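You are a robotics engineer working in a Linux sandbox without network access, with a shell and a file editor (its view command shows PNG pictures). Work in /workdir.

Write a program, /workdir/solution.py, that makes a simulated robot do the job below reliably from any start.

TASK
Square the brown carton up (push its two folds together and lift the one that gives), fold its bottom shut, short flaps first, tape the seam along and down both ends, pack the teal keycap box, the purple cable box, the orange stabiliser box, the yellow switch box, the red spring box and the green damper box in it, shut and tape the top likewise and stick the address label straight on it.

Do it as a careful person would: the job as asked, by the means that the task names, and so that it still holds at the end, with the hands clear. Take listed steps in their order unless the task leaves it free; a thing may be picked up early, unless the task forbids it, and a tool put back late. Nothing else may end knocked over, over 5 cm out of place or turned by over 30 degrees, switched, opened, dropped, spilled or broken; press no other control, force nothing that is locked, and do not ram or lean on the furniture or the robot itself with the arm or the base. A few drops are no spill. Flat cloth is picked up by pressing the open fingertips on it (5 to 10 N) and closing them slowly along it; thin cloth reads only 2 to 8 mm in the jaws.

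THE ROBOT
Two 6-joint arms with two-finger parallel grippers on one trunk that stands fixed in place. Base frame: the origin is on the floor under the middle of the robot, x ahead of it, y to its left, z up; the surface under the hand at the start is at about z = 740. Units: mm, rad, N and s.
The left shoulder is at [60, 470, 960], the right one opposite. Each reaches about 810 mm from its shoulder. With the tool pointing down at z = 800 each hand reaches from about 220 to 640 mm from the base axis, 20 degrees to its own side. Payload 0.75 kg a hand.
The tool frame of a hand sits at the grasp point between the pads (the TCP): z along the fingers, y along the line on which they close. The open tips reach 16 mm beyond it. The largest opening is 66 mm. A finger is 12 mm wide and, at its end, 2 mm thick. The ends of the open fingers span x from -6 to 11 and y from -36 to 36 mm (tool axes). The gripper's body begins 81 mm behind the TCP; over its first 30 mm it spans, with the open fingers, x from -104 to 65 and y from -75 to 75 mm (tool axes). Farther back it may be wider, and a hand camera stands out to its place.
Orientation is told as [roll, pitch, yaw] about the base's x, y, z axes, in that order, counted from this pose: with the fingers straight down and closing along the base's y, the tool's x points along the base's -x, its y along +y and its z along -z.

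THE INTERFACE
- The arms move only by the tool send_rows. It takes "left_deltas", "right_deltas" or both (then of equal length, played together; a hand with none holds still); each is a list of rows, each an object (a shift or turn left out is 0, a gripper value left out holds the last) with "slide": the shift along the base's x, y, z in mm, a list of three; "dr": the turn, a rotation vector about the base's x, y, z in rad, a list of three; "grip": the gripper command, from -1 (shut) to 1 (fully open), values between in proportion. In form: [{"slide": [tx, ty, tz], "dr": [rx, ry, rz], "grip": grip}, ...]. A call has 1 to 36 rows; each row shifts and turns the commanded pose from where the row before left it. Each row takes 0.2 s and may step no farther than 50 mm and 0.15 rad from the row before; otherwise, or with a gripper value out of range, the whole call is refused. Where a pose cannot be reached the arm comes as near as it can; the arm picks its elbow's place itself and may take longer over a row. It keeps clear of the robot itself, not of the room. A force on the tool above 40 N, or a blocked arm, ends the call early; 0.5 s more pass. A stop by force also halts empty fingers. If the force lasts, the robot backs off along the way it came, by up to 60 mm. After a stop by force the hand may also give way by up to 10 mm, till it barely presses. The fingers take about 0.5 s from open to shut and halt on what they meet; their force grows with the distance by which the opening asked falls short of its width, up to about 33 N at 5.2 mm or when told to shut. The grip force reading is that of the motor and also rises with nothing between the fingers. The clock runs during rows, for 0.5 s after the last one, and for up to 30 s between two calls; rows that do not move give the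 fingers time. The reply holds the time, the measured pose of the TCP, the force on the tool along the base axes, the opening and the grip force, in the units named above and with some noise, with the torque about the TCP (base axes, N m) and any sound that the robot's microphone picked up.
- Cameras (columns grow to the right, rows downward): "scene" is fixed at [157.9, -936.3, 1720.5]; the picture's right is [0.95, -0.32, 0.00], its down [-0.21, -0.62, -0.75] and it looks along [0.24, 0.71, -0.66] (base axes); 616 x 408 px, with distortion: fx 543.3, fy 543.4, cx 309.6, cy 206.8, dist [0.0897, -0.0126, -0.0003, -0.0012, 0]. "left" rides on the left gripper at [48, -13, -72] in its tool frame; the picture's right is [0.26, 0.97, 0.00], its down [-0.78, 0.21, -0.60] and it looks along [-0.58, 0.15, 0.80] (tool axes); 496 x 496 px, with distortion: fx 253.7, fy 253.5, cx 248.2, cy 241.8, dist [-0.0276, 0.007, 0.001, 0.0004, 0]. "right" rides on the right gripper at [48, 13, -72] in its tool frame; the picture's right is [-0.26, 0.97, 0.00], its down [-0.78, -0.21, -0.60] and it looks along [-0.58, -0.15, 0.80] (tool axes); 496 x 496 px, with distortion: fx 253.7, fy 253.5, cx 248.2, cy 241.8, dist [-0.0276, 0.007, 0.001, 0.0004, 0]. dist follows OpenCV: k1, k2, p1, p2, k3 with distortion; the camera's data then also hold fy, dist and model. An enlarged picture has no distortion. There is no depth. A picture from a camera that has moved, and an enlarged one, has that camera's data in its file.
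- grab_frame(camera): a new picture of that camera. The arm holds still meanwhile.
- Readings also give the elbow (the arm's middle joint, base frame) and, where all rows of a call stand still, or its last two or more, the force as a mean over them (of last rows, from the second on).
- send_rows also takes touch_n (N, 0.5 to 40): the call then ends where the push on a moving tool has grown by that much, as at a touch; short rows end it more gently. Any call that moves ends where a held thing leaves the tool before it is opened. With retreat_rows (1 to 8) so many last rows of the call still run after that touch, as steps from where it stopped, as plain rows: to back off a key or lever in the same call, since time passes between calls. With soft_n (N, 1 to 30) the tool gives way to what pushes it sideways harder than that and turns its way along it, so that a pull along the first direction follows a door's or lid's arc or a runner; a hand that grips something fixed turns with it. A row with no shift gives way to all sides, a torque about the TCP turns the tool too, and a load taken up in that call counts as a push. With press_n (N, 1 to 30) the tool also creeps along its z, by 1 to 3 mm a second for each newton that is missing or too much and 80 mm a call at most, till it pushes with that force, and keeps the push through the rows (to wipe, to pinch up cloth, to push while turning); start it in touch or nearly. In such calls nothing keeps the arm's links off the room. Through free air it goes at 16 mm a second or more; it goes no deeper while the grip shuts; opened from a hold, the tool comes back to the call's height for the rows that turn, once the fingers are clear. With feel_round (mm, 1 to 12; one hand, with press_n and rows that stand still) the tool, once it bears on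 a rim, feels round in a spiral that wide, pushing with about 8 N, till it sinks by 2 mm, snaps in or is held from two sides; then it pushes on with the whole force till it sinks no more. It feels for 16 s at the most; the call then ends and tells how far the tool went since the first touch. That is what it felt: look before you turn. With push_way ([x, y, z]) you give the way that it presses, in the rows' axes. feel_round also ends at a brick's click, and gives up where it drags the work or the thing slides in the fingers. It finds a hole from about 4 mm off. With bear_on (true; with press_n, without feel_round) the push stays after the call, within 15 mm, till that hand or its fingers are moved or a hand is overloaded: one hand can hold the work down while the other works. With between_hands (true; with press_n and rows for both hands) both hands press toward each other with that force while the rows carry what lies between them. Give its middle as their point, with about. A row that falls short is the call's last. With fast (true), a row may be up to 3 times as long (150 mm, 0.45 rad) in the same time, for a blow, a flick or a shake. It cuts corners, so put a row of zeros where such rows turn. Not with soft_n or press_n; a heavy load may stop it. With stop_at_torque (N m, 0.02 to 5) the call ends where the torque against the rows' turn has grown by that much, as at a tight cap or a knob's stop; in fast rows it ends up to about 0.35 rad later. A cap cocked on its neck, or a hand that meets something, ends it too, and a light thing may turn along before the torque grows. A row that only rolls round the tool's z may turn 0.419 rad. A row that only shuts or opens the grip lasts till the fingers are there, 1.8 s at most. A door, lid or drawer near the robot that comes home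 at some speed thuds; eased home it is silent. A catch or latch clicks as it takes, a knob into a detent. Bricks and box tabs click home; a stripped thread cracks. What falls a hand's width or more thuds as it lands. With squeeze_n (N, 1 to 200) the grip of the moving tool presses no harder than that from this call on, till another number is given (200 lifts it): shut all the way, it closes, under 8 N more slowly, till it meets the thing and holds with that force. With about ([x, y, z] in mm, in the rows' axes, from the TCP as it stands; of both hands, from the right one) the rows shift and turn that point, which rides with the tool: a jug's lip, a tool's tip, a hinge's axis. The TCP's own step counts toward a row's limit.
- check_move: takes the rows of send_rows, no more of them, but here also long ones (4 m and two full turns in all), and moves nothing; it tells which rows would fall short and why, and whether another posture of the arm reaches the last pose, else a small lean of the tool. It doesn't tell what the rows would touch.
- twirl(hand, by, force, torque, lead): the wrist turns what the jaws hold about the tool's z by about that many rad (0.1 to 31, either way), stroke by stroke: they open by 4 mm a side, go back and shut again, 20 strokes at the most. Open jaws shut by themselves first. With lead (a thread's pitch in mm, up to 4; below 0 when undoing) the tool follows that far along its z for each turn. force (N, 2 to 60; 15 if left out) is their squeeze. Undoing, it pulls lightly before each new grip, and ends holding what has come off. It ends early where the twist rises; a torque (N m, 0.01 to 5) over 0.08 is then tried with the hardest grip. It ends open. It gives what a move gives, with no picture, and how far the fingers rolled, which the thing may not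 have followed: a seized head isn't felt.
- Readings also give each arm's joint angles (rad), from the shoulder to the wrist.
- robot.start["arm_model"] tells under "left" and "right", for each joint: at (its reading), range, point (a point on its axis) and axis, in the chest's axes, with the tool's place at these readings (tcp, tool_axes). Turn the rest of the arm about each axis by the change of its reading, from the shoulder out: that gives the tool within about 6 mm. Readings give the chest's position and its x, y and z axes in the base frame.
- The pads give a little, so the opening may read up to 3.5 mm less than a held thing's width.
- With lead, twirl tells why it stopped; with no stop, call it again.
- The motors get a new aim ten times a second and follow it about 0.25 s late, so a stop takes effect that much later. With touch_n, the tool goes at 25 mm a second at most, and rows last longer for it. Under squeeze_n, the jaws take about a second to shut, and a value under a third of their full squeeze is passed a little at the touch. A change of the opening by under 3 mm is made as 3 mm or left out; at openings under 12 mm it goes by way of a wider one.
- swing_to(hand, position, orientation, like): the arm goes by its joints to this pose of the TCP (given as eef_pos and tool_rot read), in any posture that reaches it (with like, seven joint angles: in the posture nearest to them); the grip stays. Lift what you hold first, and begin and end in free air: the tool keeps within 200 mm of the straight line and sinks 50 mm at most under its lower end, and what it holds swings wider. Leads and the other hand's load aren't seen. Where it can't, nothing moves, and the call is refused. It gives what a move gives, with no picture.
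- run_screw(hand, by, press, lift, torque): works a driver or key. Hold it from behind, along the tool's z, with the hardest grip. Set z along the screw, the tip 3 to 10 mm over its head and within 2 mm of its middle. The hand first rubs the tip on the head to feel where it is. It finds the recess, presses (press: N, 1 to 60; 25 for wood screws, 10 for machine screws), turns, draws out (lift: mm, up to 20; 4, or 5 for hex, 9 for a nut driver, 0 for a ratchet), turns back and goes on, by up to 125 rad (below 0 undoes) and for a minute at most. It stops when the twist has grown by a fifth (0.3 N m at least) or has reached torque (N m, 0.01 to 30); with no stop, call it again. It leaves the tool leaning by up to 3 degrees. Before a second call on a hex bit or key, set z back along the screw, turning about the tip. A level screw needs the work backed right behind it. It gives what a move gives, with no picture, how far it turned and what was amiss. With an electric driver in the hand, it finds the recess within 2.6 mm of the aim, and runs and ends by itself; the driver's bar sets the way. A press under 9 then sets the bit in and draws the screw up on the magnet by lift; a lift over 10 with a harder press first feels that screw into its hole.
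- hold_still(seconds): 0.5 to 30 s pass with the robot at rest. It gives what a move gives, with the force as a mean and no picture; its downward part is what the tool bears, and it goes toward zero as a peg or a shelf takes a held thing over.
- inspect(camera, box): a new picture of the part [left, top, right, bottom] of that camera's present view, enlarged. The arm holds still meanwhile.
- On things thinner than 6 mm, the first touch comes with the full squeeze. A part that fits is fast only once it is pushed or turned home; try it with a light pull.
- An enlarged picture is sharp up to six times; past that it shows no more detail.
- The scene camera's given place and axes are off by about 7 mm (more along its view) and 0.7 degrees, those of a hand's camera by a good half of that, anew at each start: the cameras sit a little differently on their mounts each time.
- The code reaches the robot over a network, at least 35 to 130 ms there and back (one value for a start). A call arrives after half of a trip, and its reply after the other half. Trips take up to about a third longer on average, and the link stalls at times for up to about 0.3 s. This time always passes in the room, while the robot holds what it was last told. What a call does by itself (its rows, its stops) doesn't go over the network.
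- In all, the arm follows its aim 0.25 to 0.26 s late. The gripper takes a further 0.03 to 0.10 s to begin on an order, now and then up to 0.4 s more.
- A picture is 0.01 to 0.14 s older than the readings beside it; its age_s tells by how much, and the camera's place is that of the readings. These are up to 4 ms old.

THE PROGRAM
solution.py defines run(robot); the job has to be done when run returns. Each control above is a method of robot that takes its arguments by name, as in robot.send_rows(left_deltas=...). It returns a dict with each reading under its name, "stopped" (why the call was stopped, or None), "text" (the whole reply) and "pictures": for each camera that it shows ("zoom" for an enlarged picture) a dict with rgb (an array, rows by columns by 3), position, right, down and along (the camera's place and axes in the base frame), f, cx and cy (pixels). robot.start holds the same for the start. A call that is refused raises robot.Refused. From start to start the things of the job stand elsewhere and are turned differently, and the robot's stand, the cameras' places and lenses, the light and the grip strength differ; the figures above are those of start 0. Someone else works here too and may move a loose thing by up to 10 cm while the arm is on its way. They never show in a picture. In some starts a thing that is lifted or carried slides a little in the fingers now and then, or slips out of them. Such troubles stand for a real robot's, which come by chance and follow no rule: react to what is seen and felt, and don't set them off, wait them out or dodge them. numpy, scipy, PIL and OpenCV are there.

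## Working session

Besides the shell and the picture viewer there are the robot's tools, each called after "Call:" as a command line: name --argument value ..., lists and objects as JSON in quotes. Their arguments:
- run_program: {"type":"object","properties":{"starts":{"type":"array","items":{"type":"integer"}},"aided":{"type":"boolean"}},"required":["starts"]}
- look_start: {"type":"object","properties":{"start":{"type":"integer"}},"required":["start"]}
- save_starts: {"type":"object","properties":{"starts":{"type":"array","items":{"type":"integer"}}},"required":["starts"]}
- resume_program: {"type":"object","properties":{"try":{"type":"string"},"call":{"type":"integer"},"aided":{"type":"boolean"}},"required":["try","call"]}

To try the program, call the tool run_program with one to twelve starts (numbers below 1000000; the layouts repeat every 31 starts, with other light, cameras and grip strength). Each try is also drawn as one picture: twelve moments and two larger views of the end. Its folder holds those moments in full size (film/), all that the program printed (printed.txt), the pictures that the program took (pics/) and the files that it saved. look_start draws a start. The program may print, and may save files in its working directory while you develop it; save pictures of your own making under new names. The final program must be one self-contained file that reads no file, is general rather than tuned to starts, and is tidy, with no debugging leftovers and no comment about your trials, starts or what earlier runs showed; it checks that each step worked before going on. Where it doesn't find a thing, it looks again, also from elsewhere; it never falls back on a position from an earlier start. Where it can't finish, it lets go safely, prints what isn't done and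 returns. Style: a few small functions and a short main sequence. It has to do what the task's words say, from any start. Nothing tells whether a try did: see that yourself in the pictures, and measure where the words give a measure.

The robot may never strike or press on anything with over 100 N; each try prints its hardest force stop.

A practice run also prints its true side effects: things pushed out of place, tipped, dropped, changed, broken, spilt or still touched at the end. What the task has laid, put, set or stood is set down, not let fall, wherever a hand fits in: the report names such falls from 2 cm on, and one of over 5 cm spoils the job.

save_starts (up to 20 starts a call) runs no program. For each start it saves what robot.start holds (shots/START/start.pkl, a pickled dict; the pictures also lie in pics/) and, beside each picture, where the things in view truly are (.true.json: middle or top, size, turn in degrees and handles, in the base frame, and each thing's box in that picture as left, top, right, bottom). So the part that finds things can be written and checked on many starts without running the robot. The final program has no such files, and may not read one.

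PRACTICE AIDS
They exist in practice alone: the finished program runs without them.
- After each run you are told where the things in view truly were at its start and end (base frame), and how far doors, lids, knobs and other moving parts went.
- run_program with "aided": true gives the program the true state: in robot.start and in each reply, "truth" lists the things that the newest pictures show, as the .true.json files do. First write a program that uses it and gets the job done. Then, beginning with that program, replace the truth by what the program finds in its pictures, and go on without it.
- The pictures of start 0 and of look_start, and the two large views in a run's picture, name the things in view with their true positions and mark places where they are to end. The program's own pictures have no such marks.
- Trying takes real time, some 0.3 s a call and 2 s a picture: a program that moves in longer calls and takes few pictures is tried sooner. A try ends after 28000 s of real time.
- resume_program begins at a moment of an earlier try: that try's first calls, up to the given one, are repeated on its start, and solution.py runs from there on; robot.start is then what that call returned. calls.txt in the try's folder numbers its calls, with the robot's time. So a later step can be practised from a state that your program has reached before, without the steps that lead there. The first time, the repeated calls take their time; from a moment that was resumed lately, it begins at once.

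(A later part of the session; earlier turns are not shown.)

```bash
cd /workdir; wc -l src/*.py harness.py; cat src/a_core.py
```

```text
  367 src/a_core.py
  279 src/b_see.py
   73 src/c_things.py
  132 src/d_ways.py
  417 src/e_job.py
  163 harness.py
 1431 total
import numpy as np
import cv2
from itertools import combinations, product
from scipy.spatial.transform import Rotation

TABLE = 740.0
UP = np.array([0.0, 0.0, 1.0])
TIP = np.array([2.5, 0.0, 16.0])          # middle of the shut fingertips, tool axes
LIMITS = np.array([[-3.05, 3.05], [-1.81, 1.22], [0.04, 3.10], [-3.05, 3.05], [-1.83, 2.19], [-3.05, 3.05]])
LEEWAY = np.array([0, 0, 0, 0, 0, 0.17])          # a hand that falls this short in its roll still does its work
STIFFNESS = np.array([157.0, 280, 400, 76, 170, 40]) * 1000          # N mm a radian
LIMP = np.array([0, 3.0, 1.85, 8.3, 4.6, 0]) / 1e6                   # radians of sag for each N mm of the arm's weight
UPPER_ARM, FOREARM, HAND = np.array([59.55, 0.0, 300.0]), 300.0, 199.8
SHELF = ((255, 785), (130, 850))          # how far ahead and how high the robot's own frame reaches
HULL = np.array([[2, y, z] for y in (-38, 0, 38) for z in (16, -35)] + [[x, y, -95] for x in (-30, 30) for y in (-80, 80)]
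                + [[x, y, z] for x in (-104, 0, 65) for y in (-35, 35) for z in (-81, -140)], float)     # outline of a hand


class Failed(Exception):
    """A step that did not work."""


# ---------------------------------------------------------------- geometry

def vec(*values):
    return np.array(values, float)


def unit(v):
    return np.asarray(v, float) / np.linalg.norm(v)


def turn(v):
    return cv2.Rodrigues(np.asarray(v, float).reshape(3, 1))[0]


def turn_of(R):
    return Rotation.from_matrix(R).as_rotvec()


def about(axis, degrees):
    return turn(unit(axis) * np.radians(degrees))


def rot_y(a):
    c, s = np.cos(a), np.sin(a)
    return np.array([[c, 0, s], [0, 1, 0], [-s, 0, c]])


def rot_z(a):
    c, s = np.cos(a), np.sin(a)
    return np.array([[c, -s, 0], [s, c, 0], [0, 0, 1]])


def frame(R=np.eye(3), p=(0, 0, 0)):
    T = np.eye(4)
    T[:3, :3], T[:3, 3] = R, p
    return T


def inverse(T):
    return frame(T[:3, :3].T, -T[:3, :3].T @ T[:3, 3])


def apply(T, points):
    return np.asarray(points, float) @ T[:3, :3].T + T[:3, 3]


def shifted(T, v):
    return frame(T[:3, :3], T[:3, 3] + v)


def backed(T, distance):
    """The pose of a tool drawn back along its fingers."""
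    return shifted(T, -distance * T[:3, 2])


def nudge(v):
    """The frame that six numbers stand for: a turn and a shift."""
    return frame(turn(v[:3]), v[3:6])


def level(x, y, z, yaw):
    return frame(rot_z(np.radians(yaw)), [x, y, z])


def heading(v):
    return np.degrees(np.arctan2(v[1], v[0]))


def blend(A, B, t):
    return frame(turn(t * turn_of(B[:3, :3] @ A[:3, :3].T)) @ A[:3, :3], A[:3, 3] + t * (B[:3, 3] - A[:3, 3]))


def pointing(azimuth, dip, roll=0.0):
    """Tool axes: fingers toward azimuth, dip degrees below level; at roll 0 they close level, camera underneath."""
    return rot_z(np.radians(azimuth)) @ rot_y(np.radians(90 + dip)) @ rot_z(np.radians(roll))


def tip_at(point, R, offset=TIP):
    return frame(R, np.asarray(point, float) - R @ offset)


def resample(knots, shares):
    """States at these shares of the way along a list of states."""
    return np.array([np.interp(shares, np.linspace(0, 1, len(knots)), column) for column in np.array(knots).T]).T


def camera_frame(picture):
    R = np.array([picture["right"], picture["down"], picture["along"]]).T
    return frame(Rotation.from_matrix(R).as_matrix(), picture["position"])


# ---------------------------------------------------------------- the arms

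class Arm:
    """One arm: its kinematics, how they err, and where it was last told to be."""

    def __init__(self, side, reading):
        self.side, self.sign = side, -1 if side == "left" else 1
        self.shoulder = vec(60, -470 * self.sign, 960)
        self.offsets, self.base, self.mount = np.zeros(6), np.eye(4), np.eye(4)          # errors of the joints, the foot and the camera
        self.lag, self.white = np.zeros(6), None
        self.carry()
        self.read(reading)
        self.eye = inverse(self.told) @ camera_frame(reading["pictures"][side])
        self.anchor()

    def carry(self, load=np.zeros((0, 3)), weight=0.0, centre=TIP, point=TIP):
        """Note what the hand holds: points on it, its weight and where that acts, and the point that it pushes with."""
        self.load, self.weight, self.centre, self.point = load, weight, centre, point

    def read(self, reading):
        self.q = np.array(reading[self.side + "_joint angles"])[[0, 1, 3, 4, 5, 6]]
        R = Rotation.from_euler("xyz", reading[self.side + "_tool_rot"]).as_matrix() @ np.diag([-1.0, 1, -1])
        self.told = frame(R, reading[self.side + "_eef_pos"])
        self.force = np.array(reading[self.side + "_contact_force"])
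        self.gap = reading[self.side + "_finger_gap"]

    def anchor(self):
        """Take the present place as the one that was asked for; only right while nothing is pressed on."""
        self.goal, self.push = self.q.copy(), np.zeros(3)
        self.sent = self.q + self.give(self.q, self.push)[0]
        self.aim = self.forward(self.sent + self.lag)

    def chain(self, q):
        """The joints' axes, a point on each, and the tool's pose."""
        waist = rot_z(self.sign * q[0])
        upper = waist @ rot_y(q[1])
        fore = upper @ rot_y(q[2]) @ rot_z(self.sign * q[3])
        hand = fore @ rot_y(q[4]) @ rot_z(self.sign * q[5])
        elbow = self.shoulder + upper @ UPPER_ARM
        wrist = elbow + FOREARM * fore[:, 2]
        axes = np.array([self.sign * UP, waist[:, 1], waist[:, 1], self.sign * fore[:, 2], fore[:, 1], self.sign * hand[:, 2]])
        return axes, np.array([self.shoulder, self.shoulder, elbow, wrist, wrist, wrist]), frame(hand, wrist + HAND * hand[:, 2])

    def forward(self, q):
        return self.chain(q)[2]

    def torques(self, q, push):
        """What the joints must give to bear the arm itself, and to bear its load and push with this force."""
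        axes, pivots, T = self.chain(q)
        places = np.array([pivots[2], pivots[3], T[:3, 3], apply(T, self.centre), apply(T, self.point)])
        forces = np.r_[np.outer([8.2, 9.5, 4.4, self.weight], UP), [push]]
        each = np.einsum("jk,ijk->ij", axes, np.cross(places[:, None] - pivots, forces[:, None]))
        each[0, 2:] = 0
        return each[:3].sum(axis=0), each[3:].sum(axis=0)

    def solutions(self, T):
        """Joint angles for a pose, with the wrist bent either way."""
        d = T[:3, 3] - HAND * T[:3, 2] - self.shoulder
        upper, crank = np.linalg.norm(UPPER_ARM), np.arctan2(UPPER_ARM[0], UPPER_ARM[2])
        c = (d @ d - upper ** 2 - FOREARM ** 2) / (2 * upper * FOREARM)
        if abs(c) > 0.995:
            return []
        bend, waist = np.arccos(c), np.arctan2(d[1], d[0])
        lean = np.arctan2(np.hypot(d[0], d[1]), d[2]) - np.arctan2(FOREARM * np.sin(bend), upper + FOREARM * c)
        M = (rot_z(waist) @ rot_y(lean + bend)).T @ T[:3, :3]
        return [vec(self.sign * waist, lean - crank, bend + crank, self.sign * np.arctan2(f * M[1, 2], f * M[0, 2]),
                    f * np.arccos(np.clip(M[2, 2], -1, 1)), self.sign * np.arctan2(f * M[2, 1], -f * M[2, 0]))
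                for f in (1, -1)]

    def true(self, q=None):
        return self.base @ self.forward((self.q if q is None else q) + self.offsets)

    def postures(self, T, near=None):
        """Readings at which the tool truly is at T: all there are, or only the one that follows on near."""
        found = [q - self.offsets for q in self.solutions(inverse(self.base) @ T)]
        if near is not None and found:
            for q in found:
                q[[3, 5]] += 2 * np.pi * np.round((near - q)[[3, 5]] / (2 * np.pi))
            found = [min(found, key=lambda q: np.abs(q - near).sum())]
        return [q for q in found if (q > LIMITS[:, 0] - LEEWAY).all() and (q < LIMITS[:, 1] + LEEWAY).all()]

    def stretch(self, T):
        """How far the wrist is from the shoulder in this pose."""
        return np.linalg.norm(backed(T, HAND)[:3, 3] - self.shoulder)

    def outline(self, q):
        """Points on the hand, on what it holds and round the forearm."""
        _, pivots, T = self.chain(q + self.offsets)
        forearm = np.linspace(pivots[3], pivots[2], 4)[:, None] + 35 * np.r_[np.eye(3), -np.eye(3)]
        return apply(self.base, np.r_[apply(T, np.r_[HULL, self.load]), forearm.reshape(-1, 3)])

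    def give(self, q, push):
        """How far the soft joints yield to weight and push, and how far each trails its command by friction."""
        own, other = self.torques(q, push)
        return LIMP * own + other / STIFFNESS, vec(2.6, 8.5 + 0.0015 * abs(own[1] + other[1]), 5.5, 3, 5, 1.6) / 1000

    def row(self, state):
        """The row that brings the joints to state[:6] and the push to state[6:], with their trailing made up for."""
        self.goal, self.push = state[:6], state[6:]
        extra, limit = self.give(self.goal, self.push)
        q = self.goal + extra
        self.lag = np.clip(self.lag + 10 * (q - self.sent), -limit, limit)
        aim, last = self.forward(np.clip(q + self.lag, *LIMITS.T)), self.aim
        slide, dr = aim[:3, 3] - last[:3, 3], turn_of(aim[:3, :3] @ last[:3, :3].T)
        slide, dr = slide * min(1, 49 / max(np.linalg.norm(slide), 1e-9)), dr * min(1, 0.148 / max(np.linalg.norm(dr), 1e-9))
        self.sent, self.aim = q, frame(turn(dr) @ last[:3, :3], last[:3, 3] + slide)
        return {"slide": slide.tolist(), "dr": dr.tolist()}

    def line(self, poses, step=20.0, start=None):
        """States along straight lines through the poses, one for each row. A pose may come as (pose, push)."""
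        state = np.r_[self.goal, self.push] if start is None else start
        q, pushed, path = state[:6], state[6:], []
        last = self.true(q)
        for pose in poses:
            T, push = (pose[0], np.asarray(pose[1], float)) if isinstance(pose, tuple) else (pose, np.zeros(3))
            n = int(max(np.linalg.norm(T[:3, 3] - last[:3, 3]) / step, np.linalg.norm(push - pushed) / step,
                        np.linalg.norm(turn_of(T[:3, :3] @ last[:3, :3].T)) / min(0.11, step / 150))) + 1
            for t in np.arange(1, n + 1) / n:
                found = self.postures(blend(last, T, t), q)
                if not found:
                    raise Failed(f"the {self.side} arm cannot reach {np.round(T[:3, 3])}")
                q = found[0]
                path.append(np.r_[q, pushed + t * (push - pushed)])
            last, pushed = T, push
        return path

    def best(self, *ways):
        """Of several ways through poses, the one that suits the arm best: its number and the posture to begin it in."""
        options = []
        ways = [[pose[0] if isinstance(pose, tuple) else pose for pose in poses] for poses in ways]
        for number, poses in enumerate(ways):
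            for q in self.postures(poses[0]):
                try:
                    path = np.array([q] + [state[:6] for state in self.line(poses, 25, np.r_[q, 0, 0, 0])])
                except Failed:
                    continue
                slack = np.minimum(path - LIMITS[:, 0], LIMITS[:, 1] - path).min()
                cost = 6 * np.abs(np.diff(path, axis=0)).max() + 8 * max(0, 0.25 - slack) + 0.1 * np.abs(q - self.goal).sum()
                options.append((cost + 0.3 * number / len(ways), number, q))
        if not options:
            raise Failed(f"the {self.side} arm cannot reach {np.round(ways[0][-1][:3, 3])}")
        return min(options, key=lambda option: option[0])[1:]

    def sweep(self, *postures):
        """States on the way through postures, each joint turning evenly."""
        path = []
        for a, b in zip((self.goal,) + postures, postures):
            poses = [self.forward(q) for q in np.linspace(a, b, 9)]
            pace = max(max(np.linalg.norm(A[:3, 3] - B[:3, 3]) / 36, np.linalg.norm(turn_of(A[:3, :3] @ B[:3, :3].T)) / 0.12)
                       for A, B in zip(poses, poses[1:]))
            n = int(max(8 * pace, np.abs(b - a).max() / 0.14)) + 1
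            path += [np.r_[q, 0, 0, 0] for q in np.linspace(a, b, n + 1)[1:]]
        return path


class Rig:
    """The robot with its two arms."""

    def __init__(self, robot):
        self.robot = robot
        self.left, self.right = Arm("left", robot.start), Arm("right", robot.start)
        self.arms = (self.left, self.right)
        self.reply, self.obstacles = robot.start, {}

    def send(self, rows, **options):
        self.reply = self.robot.send_rows(**{arm.side + "_deltas": r for arm, r in rows.items()}, **options)
        for arm in self.arms:
            arm.read(self.reply)
        cut = self.reply["stopped"] or "out of reach" in self.reply["text"]
        if cut:
            for arm in rows:
                arm.anchor()
                arm.aim = arm.told
        return not cut

    def play(self, paths, grips=None, free=False, **options):
        """Play joint paths together, the shorter one slowed down. False if the motion was cut short."""
        n = max(map(len, paths.values()))
        times = np.r_[np.arange(1, n), n - 0.4, n - 0.1, n] / n          # easing off keeps the soft joints from overshooting
        paths = {arm: resample([np.r_[arm.goal, arm.push], *path], times) for arm, path in paths.items()}
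        for i in range(0, len(times), 36):
            rows = {arm: [arm.row(q) for q in path[i:i + 36]] for arm, path in paths.items()}
            for arm, grip in (grips or {}).items():
                rows[arm][0]["grip"] = grip
            if not self.send(rows, **options):
                return False
        if free:
            for arm in paths:
                arm.anchor()
        return True

    def together(self, ways, step=15.0, **options):
        """Move the arms through their poses in step with each other."""
        paths = {arm: [np.r_[arm.goal, arm.push]] for arm in ways}
        for poses in zip(*ways.values()):
            parts = {arm: [paths[arm][-1]] + arm.line([pose], step, paths[arm][-1]) for arm, pose in zip(ways, poses)}
            shares = np.linspace(0, 1, max(map(len, parts.values())))[1:]
            for arm, part in parts.items():
                paths[arm].extend(resample(part, shares))
        if not self.play({arm: path[1:] for arm, path in paths.items()}, **options):
            raise Failed(f"a move was cut short: {self.reply['stopped'] or 'out of reach'}")

    def go(self, arm, *poses, step=15.0, **options):
        self.together({arm: poses}, step, **options)

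    def clearance(self, arm, q):
        """How far the arm in this posture keeps from the table, the things on it, the trunk and the other arm."""
        points, other = arm.outline(q), self.arms[arm is self.left]
        gaps = [points[:, 2].min() - TABLE, *[np.maximum(points[:, 0] - x, points[:, 2] - z).min() for x, z in SHELF],
                np.linalg.norm(points[:, None] - other.outline(other.goal), axis=2).min() - 45]
        for T, half in self.obstacles.values():
            gaps.append((np.abs(apply(inverse(T), points)) - half).max(axis=1).min())
        return min(gaps)

    def way(self, arm, q):
        """A path to the posture q that keeps clear of everything, if need be by way of raised postures."""
        a = arm.goal

        def raised(p, share, waist=None):
            return np.r_[p[0] if waist is None else waist, p[1:3] + share * (vec(-0.45, 1.85) - p[1:3]), p[3:]]

        detours = [()] + [vias for share in (0.25, 0.5, 1.0) for vias in (
            (raised((a + q) / 2, share),), (raised(q, share),), (raised(a, share),), (raised(a, share), raised(q, share)))]
        detours.append((raised(a, 1), raised(a, 1, 0.2), raised(q, 1, 0.2), raised(q, 1)))
        ends, best = [self.clearance(arm, p) for p in (a, q)], (-np.inf, None)
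        for vias in detours:
            path = arm.sweep(*vias, q)
            spare = min(self.clearance(arm, state[:6]) - min(35, ends[0] - 4 + 4 * i, ends[1] - 4 + 4 * (len(path) - i - 1))
                        for i, state in enumerate(path))
            best = max(best, (spare, path), key=lambda option: option[0])
            if spare >= 0:
                break
        if best[0] < -25:
            raise Failed(f"the {arm.side} arm finds no clear way")
        return best[1]

    def travel(self, arm, *ways, grip=None):
        """Go through free air to the beginning of the best of these ways, and tell which that is."""
        number, q = arm.best(*ways)
        for _ in range(3):
            self.play({arm: self.way(arm, q)}, None if grip is None else {arm: grip}, free=True)
            if np.abs(arm.q - q).max() < 0.35:
                return number
            arm.anchor()
        raise Failed(f"the {arm.side} arm did not get to its place")

    def settle(self, arm, T):
        """Take up what is left of the way to T, in free air."""
        arm.anchor()
        self.go(arm, T, free=True)

    def grip(self, arm, value, **options):
        self.send({arm: [{"grip": value}]}, **options)
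        return arm.gap
```

```bash
cd /workdir; cat src/e_job.py
```

```text
from d_ways import *


# ---------------------------------------------------------------- the job

LOOKOUTS = np.radians([[33, 12, 75, 21, 104, 90], [31, 6, 81, 48, 75, 61], [51, -2, 89, 3, 67, 118], [68, 1, 113, -19, 61, 71],
                       [22, 3, 76, -7, 96, -40], [-9, -21, 104, 0, 98, -29], [-23, -36, 137, 70, 75, 21]])
REST = np.radians([10, -30, 105, 0, 75, 0])
PACKING = (368, 38, TABLE + 50, -15)          # where the open carton is within reach for packing and for taping


class Watcher(Rig):
    """The robot and what it knows of the things before it."""

    def __init__(self, robot):
        super().__init__(robot)
        self.at, self.table, self.carton = {}, None, None

    def view(self, arm):
        return View(self.robot.grab_frame(camera=arm.side)["pictures"][arm.side], arm)

    def look(self, arm, point, distance=390):
        poses = [T for T in looks(arm, point, distance) if any(self.clearance(arm, q) > 30 for q in arm.postures(T))]
        if not poses:
            raise Failed(f"the {arm.side} hand finds no place to look from")
        self.travel(arm, *[[T] for T in poses], grip=1)
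        return self.view(arm)

    def rest(self, arm):
        self.travel(arm, [arm.true(REST)])

    def note(self, name, pose):
        self.at[name] = pose
        self.obstacles[name] = placed(pose, [BULK.get(name, THINGS[name][1][0])])[0]
        return pose

    def survey(self):
        """Look the table over from many sides, which also shows how the arms err, and find every thing."""
        views = []
        for q in LOOKOUTS:
            self.play({arm: arm.sweep(q) for arm in self.arms}, free=True)
            views += [self.view(arm) for arm in self.arms]
        if calibrate(self.arms, views) < 200:
            raise Failed("the pictures share too little to tell where the hands are")
        for arm in self.arms:
            arm.white = np.median([view.white / view.white[1] for view in views if view.arm is arm], axis=0)
        for view in views:
            view.balance()
        self.table = table_top(views)
        for name in THINGS:
            self.search(name, views)
        del self.obstacles["flat carton"]
        cartons = [Carton(self.at["flat carton"] @ level(0, 0, 0, yaw)) for yaw in (0, 180)]
        self.carton = max(cartons, key=lambda carton: carton.match(views))

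    def search(self, name, views=(), base=TABLE):
        """Find a thing anywhere on the table, looking from more and more places."""
        views, anywhere = list(views), np.maximum.accumulate(self.table) & (PLAN[..., 0] < 770)
        for x, y in ((480, 330), (480, -330), (450, 60), (450, -60), (330, 420), (620, 380), (400, -480), (600, 120), (0, 0)):
            pose = locate(name, views, anywhere, base) if views else None
            if pose is not None:
                return self.note(name, pose)
            if x:
                views.append(self.look(self.arms[y < 0], vec(x, y, TABLE), 380))
        raise Failed(f"found no {name} thing")

    def recheck(self, arm, name):
        """Look at a thing from where the hand is. False if it has been moved, so that the hand has to come anew."""
        before, view = self.at[name], self.view(arm)
        base = before[2, 3] - THINGS[name][2]
        pose = locate(name, [view], around(before[:3, 3], 130), base, heading(before[:3, 0]) + np.arange(-42, 43, 6))
        if pose is None:
            self.search(name, [self.look(arm, before[:3, 3], 320)], base)
            return False
        pose = self.note(name, pose @ level(0, 0, 0, 180 * (pose[:3, 0] @ before[:3, 0] < 0 and name != "gun")))
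        return np.linalg.norm(pose[:3, 3] - before[:3, 3]) < 15 and pose[:3, 0] @ before[:3, 0] > 0.985

    def see_carton(self, *arms, skew=0.01, flaps=0.01):
        """Look at the carton with these hands, and give its pose."""
        carton = self.carton
        self.obstacles["carton"] = carton.bulk()
        for distance in (390, 470, 330):
            before = np.r_[carton.place, carton.skew, carton.flaps]
            views = [self.look(arm, carton.bulk()[0][:3, 3], distance) for arm in arms]
            share = carton.match(views, skew, flaps)
            if share < 0.6:
                T = seek(carton.shape(before), "card", views, 120, 35) @ level(*before[:4])
                carton.place = vec(*T[:3, 3], heading(T[:3, 0]))
                share = carton.match(views, skew, flaps)
            if share > 0.55:
                self.obstacles["carton"] = carton.bulk()
                return carton.pose()
            carton.shape(before)
        raise Failed("the carton is not as it should be")

    def begin(self, ways, grip=-1):
        """Bring each hand to the beginning of its way."""
        for arm, way in ways.items():
            self.travel(arm, way, grip=grip)

    def perform(self, ways, step=12, **options):
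        """Bring the shut hands to their ways and move them along these together."""
        self.begin(ways)
        self.together(ways, step, **options)

    def wait(self, seconds):
        self.robot.hold_still(seconds=seconds)


class Mover(Watcher):
    """Takes boxes and puts them down."""

    def clear_of(self, T, name, more=()):
        """How far the open hand at T keeps from everything but the named thing."""
        return distance([bulk for other, bulk in self.obstacles.items() if other != name] + list(more), apply(T, HULL)).min()

    def grasps(self, arm, name, box, leans=LEANS, off=0, more=()):
        """The most upright lean in which the arm can take a box, and the tool's poses on the box for it."""
        for lean in leans:
            holds = [H for H in box_grasps(*lean, off) if max(arm.stretch(box @ H), arm.stretch(backed(box @ H, 60))) < 590
                     and arm.postures(box @ H) and self.clear_of(box @ H, name, more) > 2]
            if holds:
                return lean, holds
        return None, []

    def take(self, arm, name, leans=LEANS, off=0):
        """Pick a box up, and give the tool's pose on it."""
        for _ in range(6):
            lean, holds = self.grasps(arm, name, self.at[name], leans, off)
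            if not holds:
                return None
            number = self.travel(arm, *[[backed(self.at[name] @ H, 60), self.at[name] @ H] for H in holds], grip=1)
            if not self.recheck(arm, name):
                continue
            T = self.at[name] @ holds[number]
            self.settle(arm, backed(T, 45))
            self.go(arm, T, step=12)
            if self.grip(arm, -1) > 30:
                self.play({arm: arm.line([backed(T, 70)], 15)}, free=True)
            if arm.gap > 30:
                hold = box_grasps(lean[0], 0, off)[0]
                arm.load = apply(inverse(hold), EDGES * self.obstacles.pop(name)[1])
                return hold
            self.grip(arm, 1)
            self.go(arm, backed(T, 70), free=True)
        raise Failed(f"could not take the {name} box")

    def put(self, arm, name, ways, hold):
        """Carry a box along the best of these ways of its own and set it down at the end. False if it slipped out."""
        ways = [[box @ hold for box in way] for way in ways]
        way = ways[self.travel(arm, *ways)]
        try:
            self.go(arm, *way[1:-1], free=True)
            self.go(arm, (way[-1], -2.5 * UP), step=8)
        except Failed:
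            if arm.gap > 30:
                raise
        held, arm.load = arm.gap > 30, np.zeros((0, 3))
        self.grip(arm, 0.6)
        if held:
            self.go(arm, backed(way[-1], 45), way[0], free=True)
            self.note(name, way[-1] @ inverse(hold))
        return held

    def carry(self, arm, name, spots):
        """Move a box to the first of the spots that its hand can reach."""
        for _ in range(4):
            hold = self.take(arm, name)
            if hold is None:
                raise Failed(f"the {name} box is out of reach")
            ways = next(filter(None, ([[shifted(box, 75 * UP), shifted(box, 20 * UP), box] for box in (spot, spot @ level(0, 0, 0, 180))
                                       if arm.stretch(shifted(box @ hold, 75 * UP)) < 590 and arm.postures(box @ hold)
                                       and self.clear_of(box @ hold, name) > 5] for spot in spots())), None)
            if ways is None:
                raise Failed(f"there is no room for the {name} box")
            if self.put(arm, name, ways, hold):
                return
            self.search(name)
        raise Failed(f"the {name} box keeps slipping")

    def free_spots(self, name, room, standing):
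        """Places on the table, outside the room that the work needs, from which the left hand can take a box upright."""
        half, others = THINGS[name][1][0][1], [bulk for other, bulk in self.obstacles.items() if other != name]
        gaps = distance([(T, size + 999 * UP) for T, size in others + room], cells(TABLE).reshape(-1, 3)).reshape(self.table.shape)
        found = []
        for yaw in (90, 0, 45, 135):
            needed = footprint([(HERE, half), (HERE, vec(12, 36, 1))], yaw) < 8
            fits = cv2.erode(((gaps > 0) & self.table).astype(np.uint8), needed.astype(np.uint8), borderValue=0)[::2, ::2]
            found += [(x - 2 * y + 15 * (yaw != 90), level(x, y, TABLE + 18, yaw)) for x, y in PLAN[::2, ::2][fits > 0] if x > 285]
        for _, spot in sorted(found, key=lambda option: option[0]):
            if self.grasps(self.left, name, spot, LEANS[:1], SLOTS[name][4], standing)[1]:
                yield spot


class Job(Mover):
    """The steps of the task."""

    def plan_work(self):
        """Choose where the carton is to lie and stand, clear of the tape gun."""
        edge = apply(self.at["gun"], ROLL[:3, 3])[1] + 54
        fold = max(edge + 50, -250)
        self.flat, self.slide = level(400, fold + 195, TABLE + 8, -90), max(65, fold + 215)
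        self.standing = level(385, max(15, edge + 138), TABLE + 129, -90)
        self.taping = level(385 - 0.6 * max(0, edge + 147), max(-20, edge + 127), TABLE + 129, -22)
        self.obstacles["carton"] = self.carton.bulk()

    def middle(self):
        """The middle of the flat carton."""
        return level(*self.carton.place) @ frame(p=(80, 0, -75))

    def clear_room(self):
        """Set aside the boxes that lie where the carton and the hands need room, or where the left hand cannot get at them."""
        room = [(blend(self.middle(), self.flat, t), vec(205, 136, 50)) for t in np.linspace(0, 1, 6)]
        room += [block(self.flat, (-260, -60, -50), (0, 60, 50)), block(self.flat, (self.slide - 330, -110, -50), (0, 110, 50))]
        standing = [block(level(*PACKING), (-125, -155, -50), (125, 155, 130))]
        for name in sorted(BOXES, key=lambda name: -self.at[name][1, 3]):
            if not self.grasps(self.left, name, self.at[name])[1]:
                spot = apply(self.middle(), np.clip(apply(inverse(self.middle()), [380, 30, 0]), [-140, -70, 22], [140, 70, 22]))
                self.carry(self.right, name, lambda: [level(*spot, yaw) for yaw in (45, 20, 70, 0, 90, 135)])
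                self.rest(self.right)
            corners = apply(self.at[name], EDGES * THINGS[name][1][0][1])
            if distance(room, corners).min() < 0 or not self.grasps(self.left, name, self.at[name], more=standing)[1]:
                self.carry(self.left, name, lambda: self.free_spots(name, room + standing, standing))

    def lay_ready(self):
        """Slide the flat carton to where it is to be squared up."""
        for _ in range(9):
            self.see_carton(*self.arms)
            start = self.middle()
            turning = heading(start[:3, :3].T @ self.flat[:3, 0])
            if abs(turning) < 5 and np.linalg.norm(start[:2, 3] - self.flat[:2, 3]) < 14:
                return
            end = level(*self.flat[:2, 3], start[2, 3], self.carton.place[3] + np.clip(turning, -40, 40))
            self.perform({arm: dragging(arm, start, end) for arm in self.arms}, 15, free=True)
            self.carton.place = vec(*apply(end, [-80, 0, 75]), heading(end[:3, 0]))
        raise Failed("the flat carton does not slide into place")

    def break_open(self):
        """Push the folds of the flat carton together and lift the one that gives."""
        F = level(*self.carton.place[:2], TABLE, self.carton.place[3])
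        steps = [(2, 0, 55), (2, 8, 55), (12, 10, 55), (13, 22, 55), (20, 18, 55), (32, 10, 55), (50, 5, 50), (70, 4, 46), (85, 4, 43)]
        self.perform({self.left: [at_fold(F, 55, -14, lift=45), at_fold(F, 55, -14), *[at_fold(F, dip, 0, push) for _, push, dip in steps]],
                      self.right: [lifting(F, 2, 14, lift=45), lifting(F, 2, 14), *[lifting(F, skew, 0, push) for skew, push, _ in steps]]}, 7)
        self.wait(3)
        self.go(self.right, *[lifting(F, skew, 0, 2) for skew in (75, 60)], lifting(F, 45, 15), lifting(F, 32, 30), free=True)
        self.go(self.left, at_fold(F, 50, -15, lift=5), at_fold(F, 55, -30, lift=60), free=True)
        self.carton.skew = 32
        self.see_carton(*self.arms, skew=20)

    def bend_over(self):
        """Raise the half open carton and bend it on so far that it springs back to square."""
        left, right, slide, skew = self.left, self.right, self.slide, min(self.carton.skew, 80)
        F = level(*self.carton.place[:2], TABLE, self.carton.place[3])
        steps = [(max(a, skew), part * slide, lift) for a, part, lift in ((0, 0, 0), (45, 0, 0), (62, 0, 0), (70, 0, 5), (82, 0.3, 5), (92, 1, 5))]
        ways = {left: [at_fold(F, 55, -14, lift=45), at_fold(F, 55, -14), *[at_fold(F, 60 - a / 5.5, x, 4, lift) for a, x, lift in steps]],
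                right: [cradling(F, skew, 65, 25, lift=50), cradling(F, skew, 65, 25),
                        *[cradling(F, a, np.interp(a, [70, 92], [65, 60]), x, 4) for a, x, _ in steps]]}
        beyond = [cradling(F, skew, 58, slide, 2, down=down) for skew, down in ((97, 12), (110, 11), (125, 9), (135, 7))]
        self.travel(left, ways[left], grip=-1)
        self.travel(right, ways[right] + beyond, grip=0.515)
        right.point = TIP + [0, 25, 0]
        self.together(ways, 10)
        self.go(right, beyond[0], step=6)
        self.go(left, at_fold(F, 45, slide - 35, lift=30), at_fold(F, 60, slide - 200, lift=120), step=25, free=True)
        self.go(right, *beyond[1:], step=8)
        self.wait(5)
        self.go(right, *[cradling(F, skew, 58, slide, down=1) for skew in (125, 110, 95)], cradling(F, 85, 55, slide + 20, lift=45), free=True)
        right.point = TIP
        self.carton.place[:2], self.carton.skew = apply(F, [slide + 15, 0, 0])[:2], 90
        self.see_carton(*self.arms, skew=15)

    def square_up(self):
        for _ in range(5):
            if self.carton.skew < 15:
                self.lay_ready()
                self.break_open()
            else:
                self.bend_over()
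            if abs(self.carton.skew - 90) < 8:
                return
        raise Failed("the carton does not stay square")

    def stand(self, arm, goal):
        """Take the carton by a long flap and carry it, just clear of the table, till it stands bottom up at goal."""
        carton, way = self.carton, []
        for t in np.linspace(0, 1, 9):
            tilt, T = carton.tilt * (1 - t), blend(level(*carton.place), goal, t)
            T[2, 3] = TABLE + 12 + 129 * np.cos(np.radians(tilt)) + 83 * np.sin(np.radians(tilt))
            way.append(pinching(arm, T @ frame(about([1, 0, 0], tilt))))
        T = pinching(arm, carton.pose())
        self.travel(arm, [backed(T, 50), T] + way, grip=0.4)
        self.settle(arm, backed(T, 45))
        self.go(arm, T, step=12)
        if 0.8 < self.grip(arm, -1) < 7:
            self.go(arm, *way)
            self.go(arm, pinching(arm, goal), step=6)
            carton.place, carton.tilt = vec(*goal[:3, 3], heading(goal[:3, 0])), 0
        self.grip(arm, 0.2)
        arm.anchor()
        self.go(arm, backed(arm.true(), 70), free=True)

    def fold(self, ways, seconds):
        """Bend two flaps at once and hold them till the creases have set."""
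        self.perform({arm: way for arm, (way, _) in ways.items()})
        self.wait(seconds)
        self.together({arm: back for arm, (_, back) in ways.items()}, free=True)

    def shut_bottom(self):
        carton = self.carton
        self.stand(self.right, self.standing)
        B = self.see_carton(*self.arms, skew=4)
        self.fold({arm: tucking(arm, B) for arm in self.arms}, 5)
        carton.flaps[[NEAR, FAR]] = 92
        self.see_carton(*self.arms, skew=4)
        self.rest(self.right)
        self.stand(self.left, self.taping)
        B = self.see_carton(*self.arms, skew=3, flaps=vec(8, 0.01, 8, 0.01))
        self.fold({arm: closing(arm, B, 0) for arm in self.arms}, 4)
        carton.flaps[[RIGHT, LEFT]] = 50
        self.see_carton(*self.arms, skew=3, flaps=vec(15, 0.01, 15, 0.01))

    def take_gun(self):
        right = self.right
        for _ in range(5):
            T = self.at["gun"] @ GUN_GRASP
            self.travel(right, [backed(T, 100), T, shifted(T, 120 * UP)], grip=1)
            if not self.recheck(right, "gun"):
                continue
            T = self.at["gun"] @ GUN_GRASP
            self.settle(right, backed(T, 55))
            self.go(right, T, step=10)
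            if 17 < self.grip(right, -1) < 26:
                self.hold_gun(GUN_GRASP)
                self.play({right: right.line([shifted(T, 120 * UP)], 10)}, free=True)
                if right.gap > 17:
                    del self.obstacles["gun"]
                    return
            self.grip(right, 1)
            right.carry()
            self.go(right, backed(right.true(), 90), free=True)
        raise Failed("could not take the tape gun")

    def hold_gun(self, hold):
        self.hold, (middle, half) = hold, BULK["gun"]
        self.right.carry(apply(inverse(hold) @ middle, EDGES * half), 4.4, *apply(inverse(hold), [[20, 0, 0], ROLLER[:3, 3]]))

    def see_gun(self):
        """Measure how the gun sits in the hand."""
        view = self.view(self.right)
        tool = view.pose @ inverse(self.right.eye @ self.right.mount)
        x, _, length = fit(lambda x: placed(tool @ nudge(x) @ inverse(self.hold), THINGS["gun"][1]), "cool", [view],
                           np.zeros(6), [0.02, 0.1, 0.02, 8, 2, 8], (30, 20, 10, 5, 3))
        if length > 45:
            self.hold_gun(self.hold @ inverse(nudge(x)))

    def roll(self, B, *places, down=0, step=7):
        self.go(self.right, *[(rolling(B, *place) @ self.hold, -down * UP) for place in places], step=step)

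    def feel(self, B, start, z, lean):
        """Edge the roller toward an end wall till the tape is heard to take. Tells how far it is to be pressed."""
        for x in start - np.sign(start) * np.arange(0, 41, 4):
            self.roll(B, (x, z, lean))
            if self.heard("rip"):
                return x - 4 * np.sign(start)
        raise Failed("the tape does not take")

    def heard(self, sound):
        return any(line.startswith("heard") and sound in line for line in self.reply["text"].splitlines())

    def tape(self):
        """Run the tape up the far end, along the seam and down the near end, and cut it."""
        left, right, B = self.left, self.right, self.carton.pose()
        self.take_gun()
        self.see_gun()
        B = self.see_carton(left, flaps=vec(8, 0.01, 8, 0.01))
        way, aside = straddling(B)
        self.travel(left, way + aside, grip=1)
        self.settle(left, way[0][0])
        self.go(left, *way[1:], step=8)
        self.carton.flaps[[RIGHT, LEFT]] = 90
        self.obstacles["carton"] = self.carton.bulk()
        self.travel(right, [rolling(B, *place) @ self.hold for place in
                            ((160, 95, 30), (160, 40, 15), (150, 5, 5), (115, 65, 15), (0, 65, 15), (-115, 65, 45), (-130, -10, 55), (-130, -10, 30))])
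        self.see_gun()
        self.roll(B, (160, 40, 15), (150, 5, 5), (142, 0, 5), step=12)
        x = self.feel(B, 132, 0, 5)
        self.roll(B, (x, 0, 5), (x, 45, 12), (x, 74, 20), (min(x, 106), 72, 20), step=6)
        self.roll(B, (min(x, 106), 63, 20), (-5, 63, 15), down=12)
        self.go(left, *aside, step=12)
        way, back = steadying(B)
        self.travel(left, way, grip=-1)
        self.go(left, *way[1:], step=10)
        self.roll(B, (-105, 63, 45), down=12)
        self.roll(B, (-130, 60, 52), down=6)
        self.roll(B, (-136, 42, 55))
        x = self.feel(B, -128, 42, 55)
        self.roll(B, (x, 42, 55), (x, -10, 55), step=6)
        self.roll(B, (x - 6, -10, 30))
        if not self.heard("snap"):
            raise Failed("the tape was not cut")
        self.roll(B, (-165, -10, 28), (-175, 90, 28), step=10)
        self.go(left, *back, free=True)
        self.rest(left)
        self.return_gun()

    def return_gun(self):
        right = self.right
        self.travel(right, [shifted(self.at["gun"] @ self.hold, lift * UP) for lift in (100, 0)])
        self.see_gun()
        T = self.at["gun"] @ self.hold
        self.go(right, shifted(T, 25 * UP), free=True)
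        self.go(right, (T, -5 * UP), step=6)
        right.carry()
        self.grip(right, 1)
        right.anchor()
        self.go(right, backed(T, 70), shifted(backed(T, 70), 80 * UP), free=True)
        self.note("gun", self.at["gun"])
```

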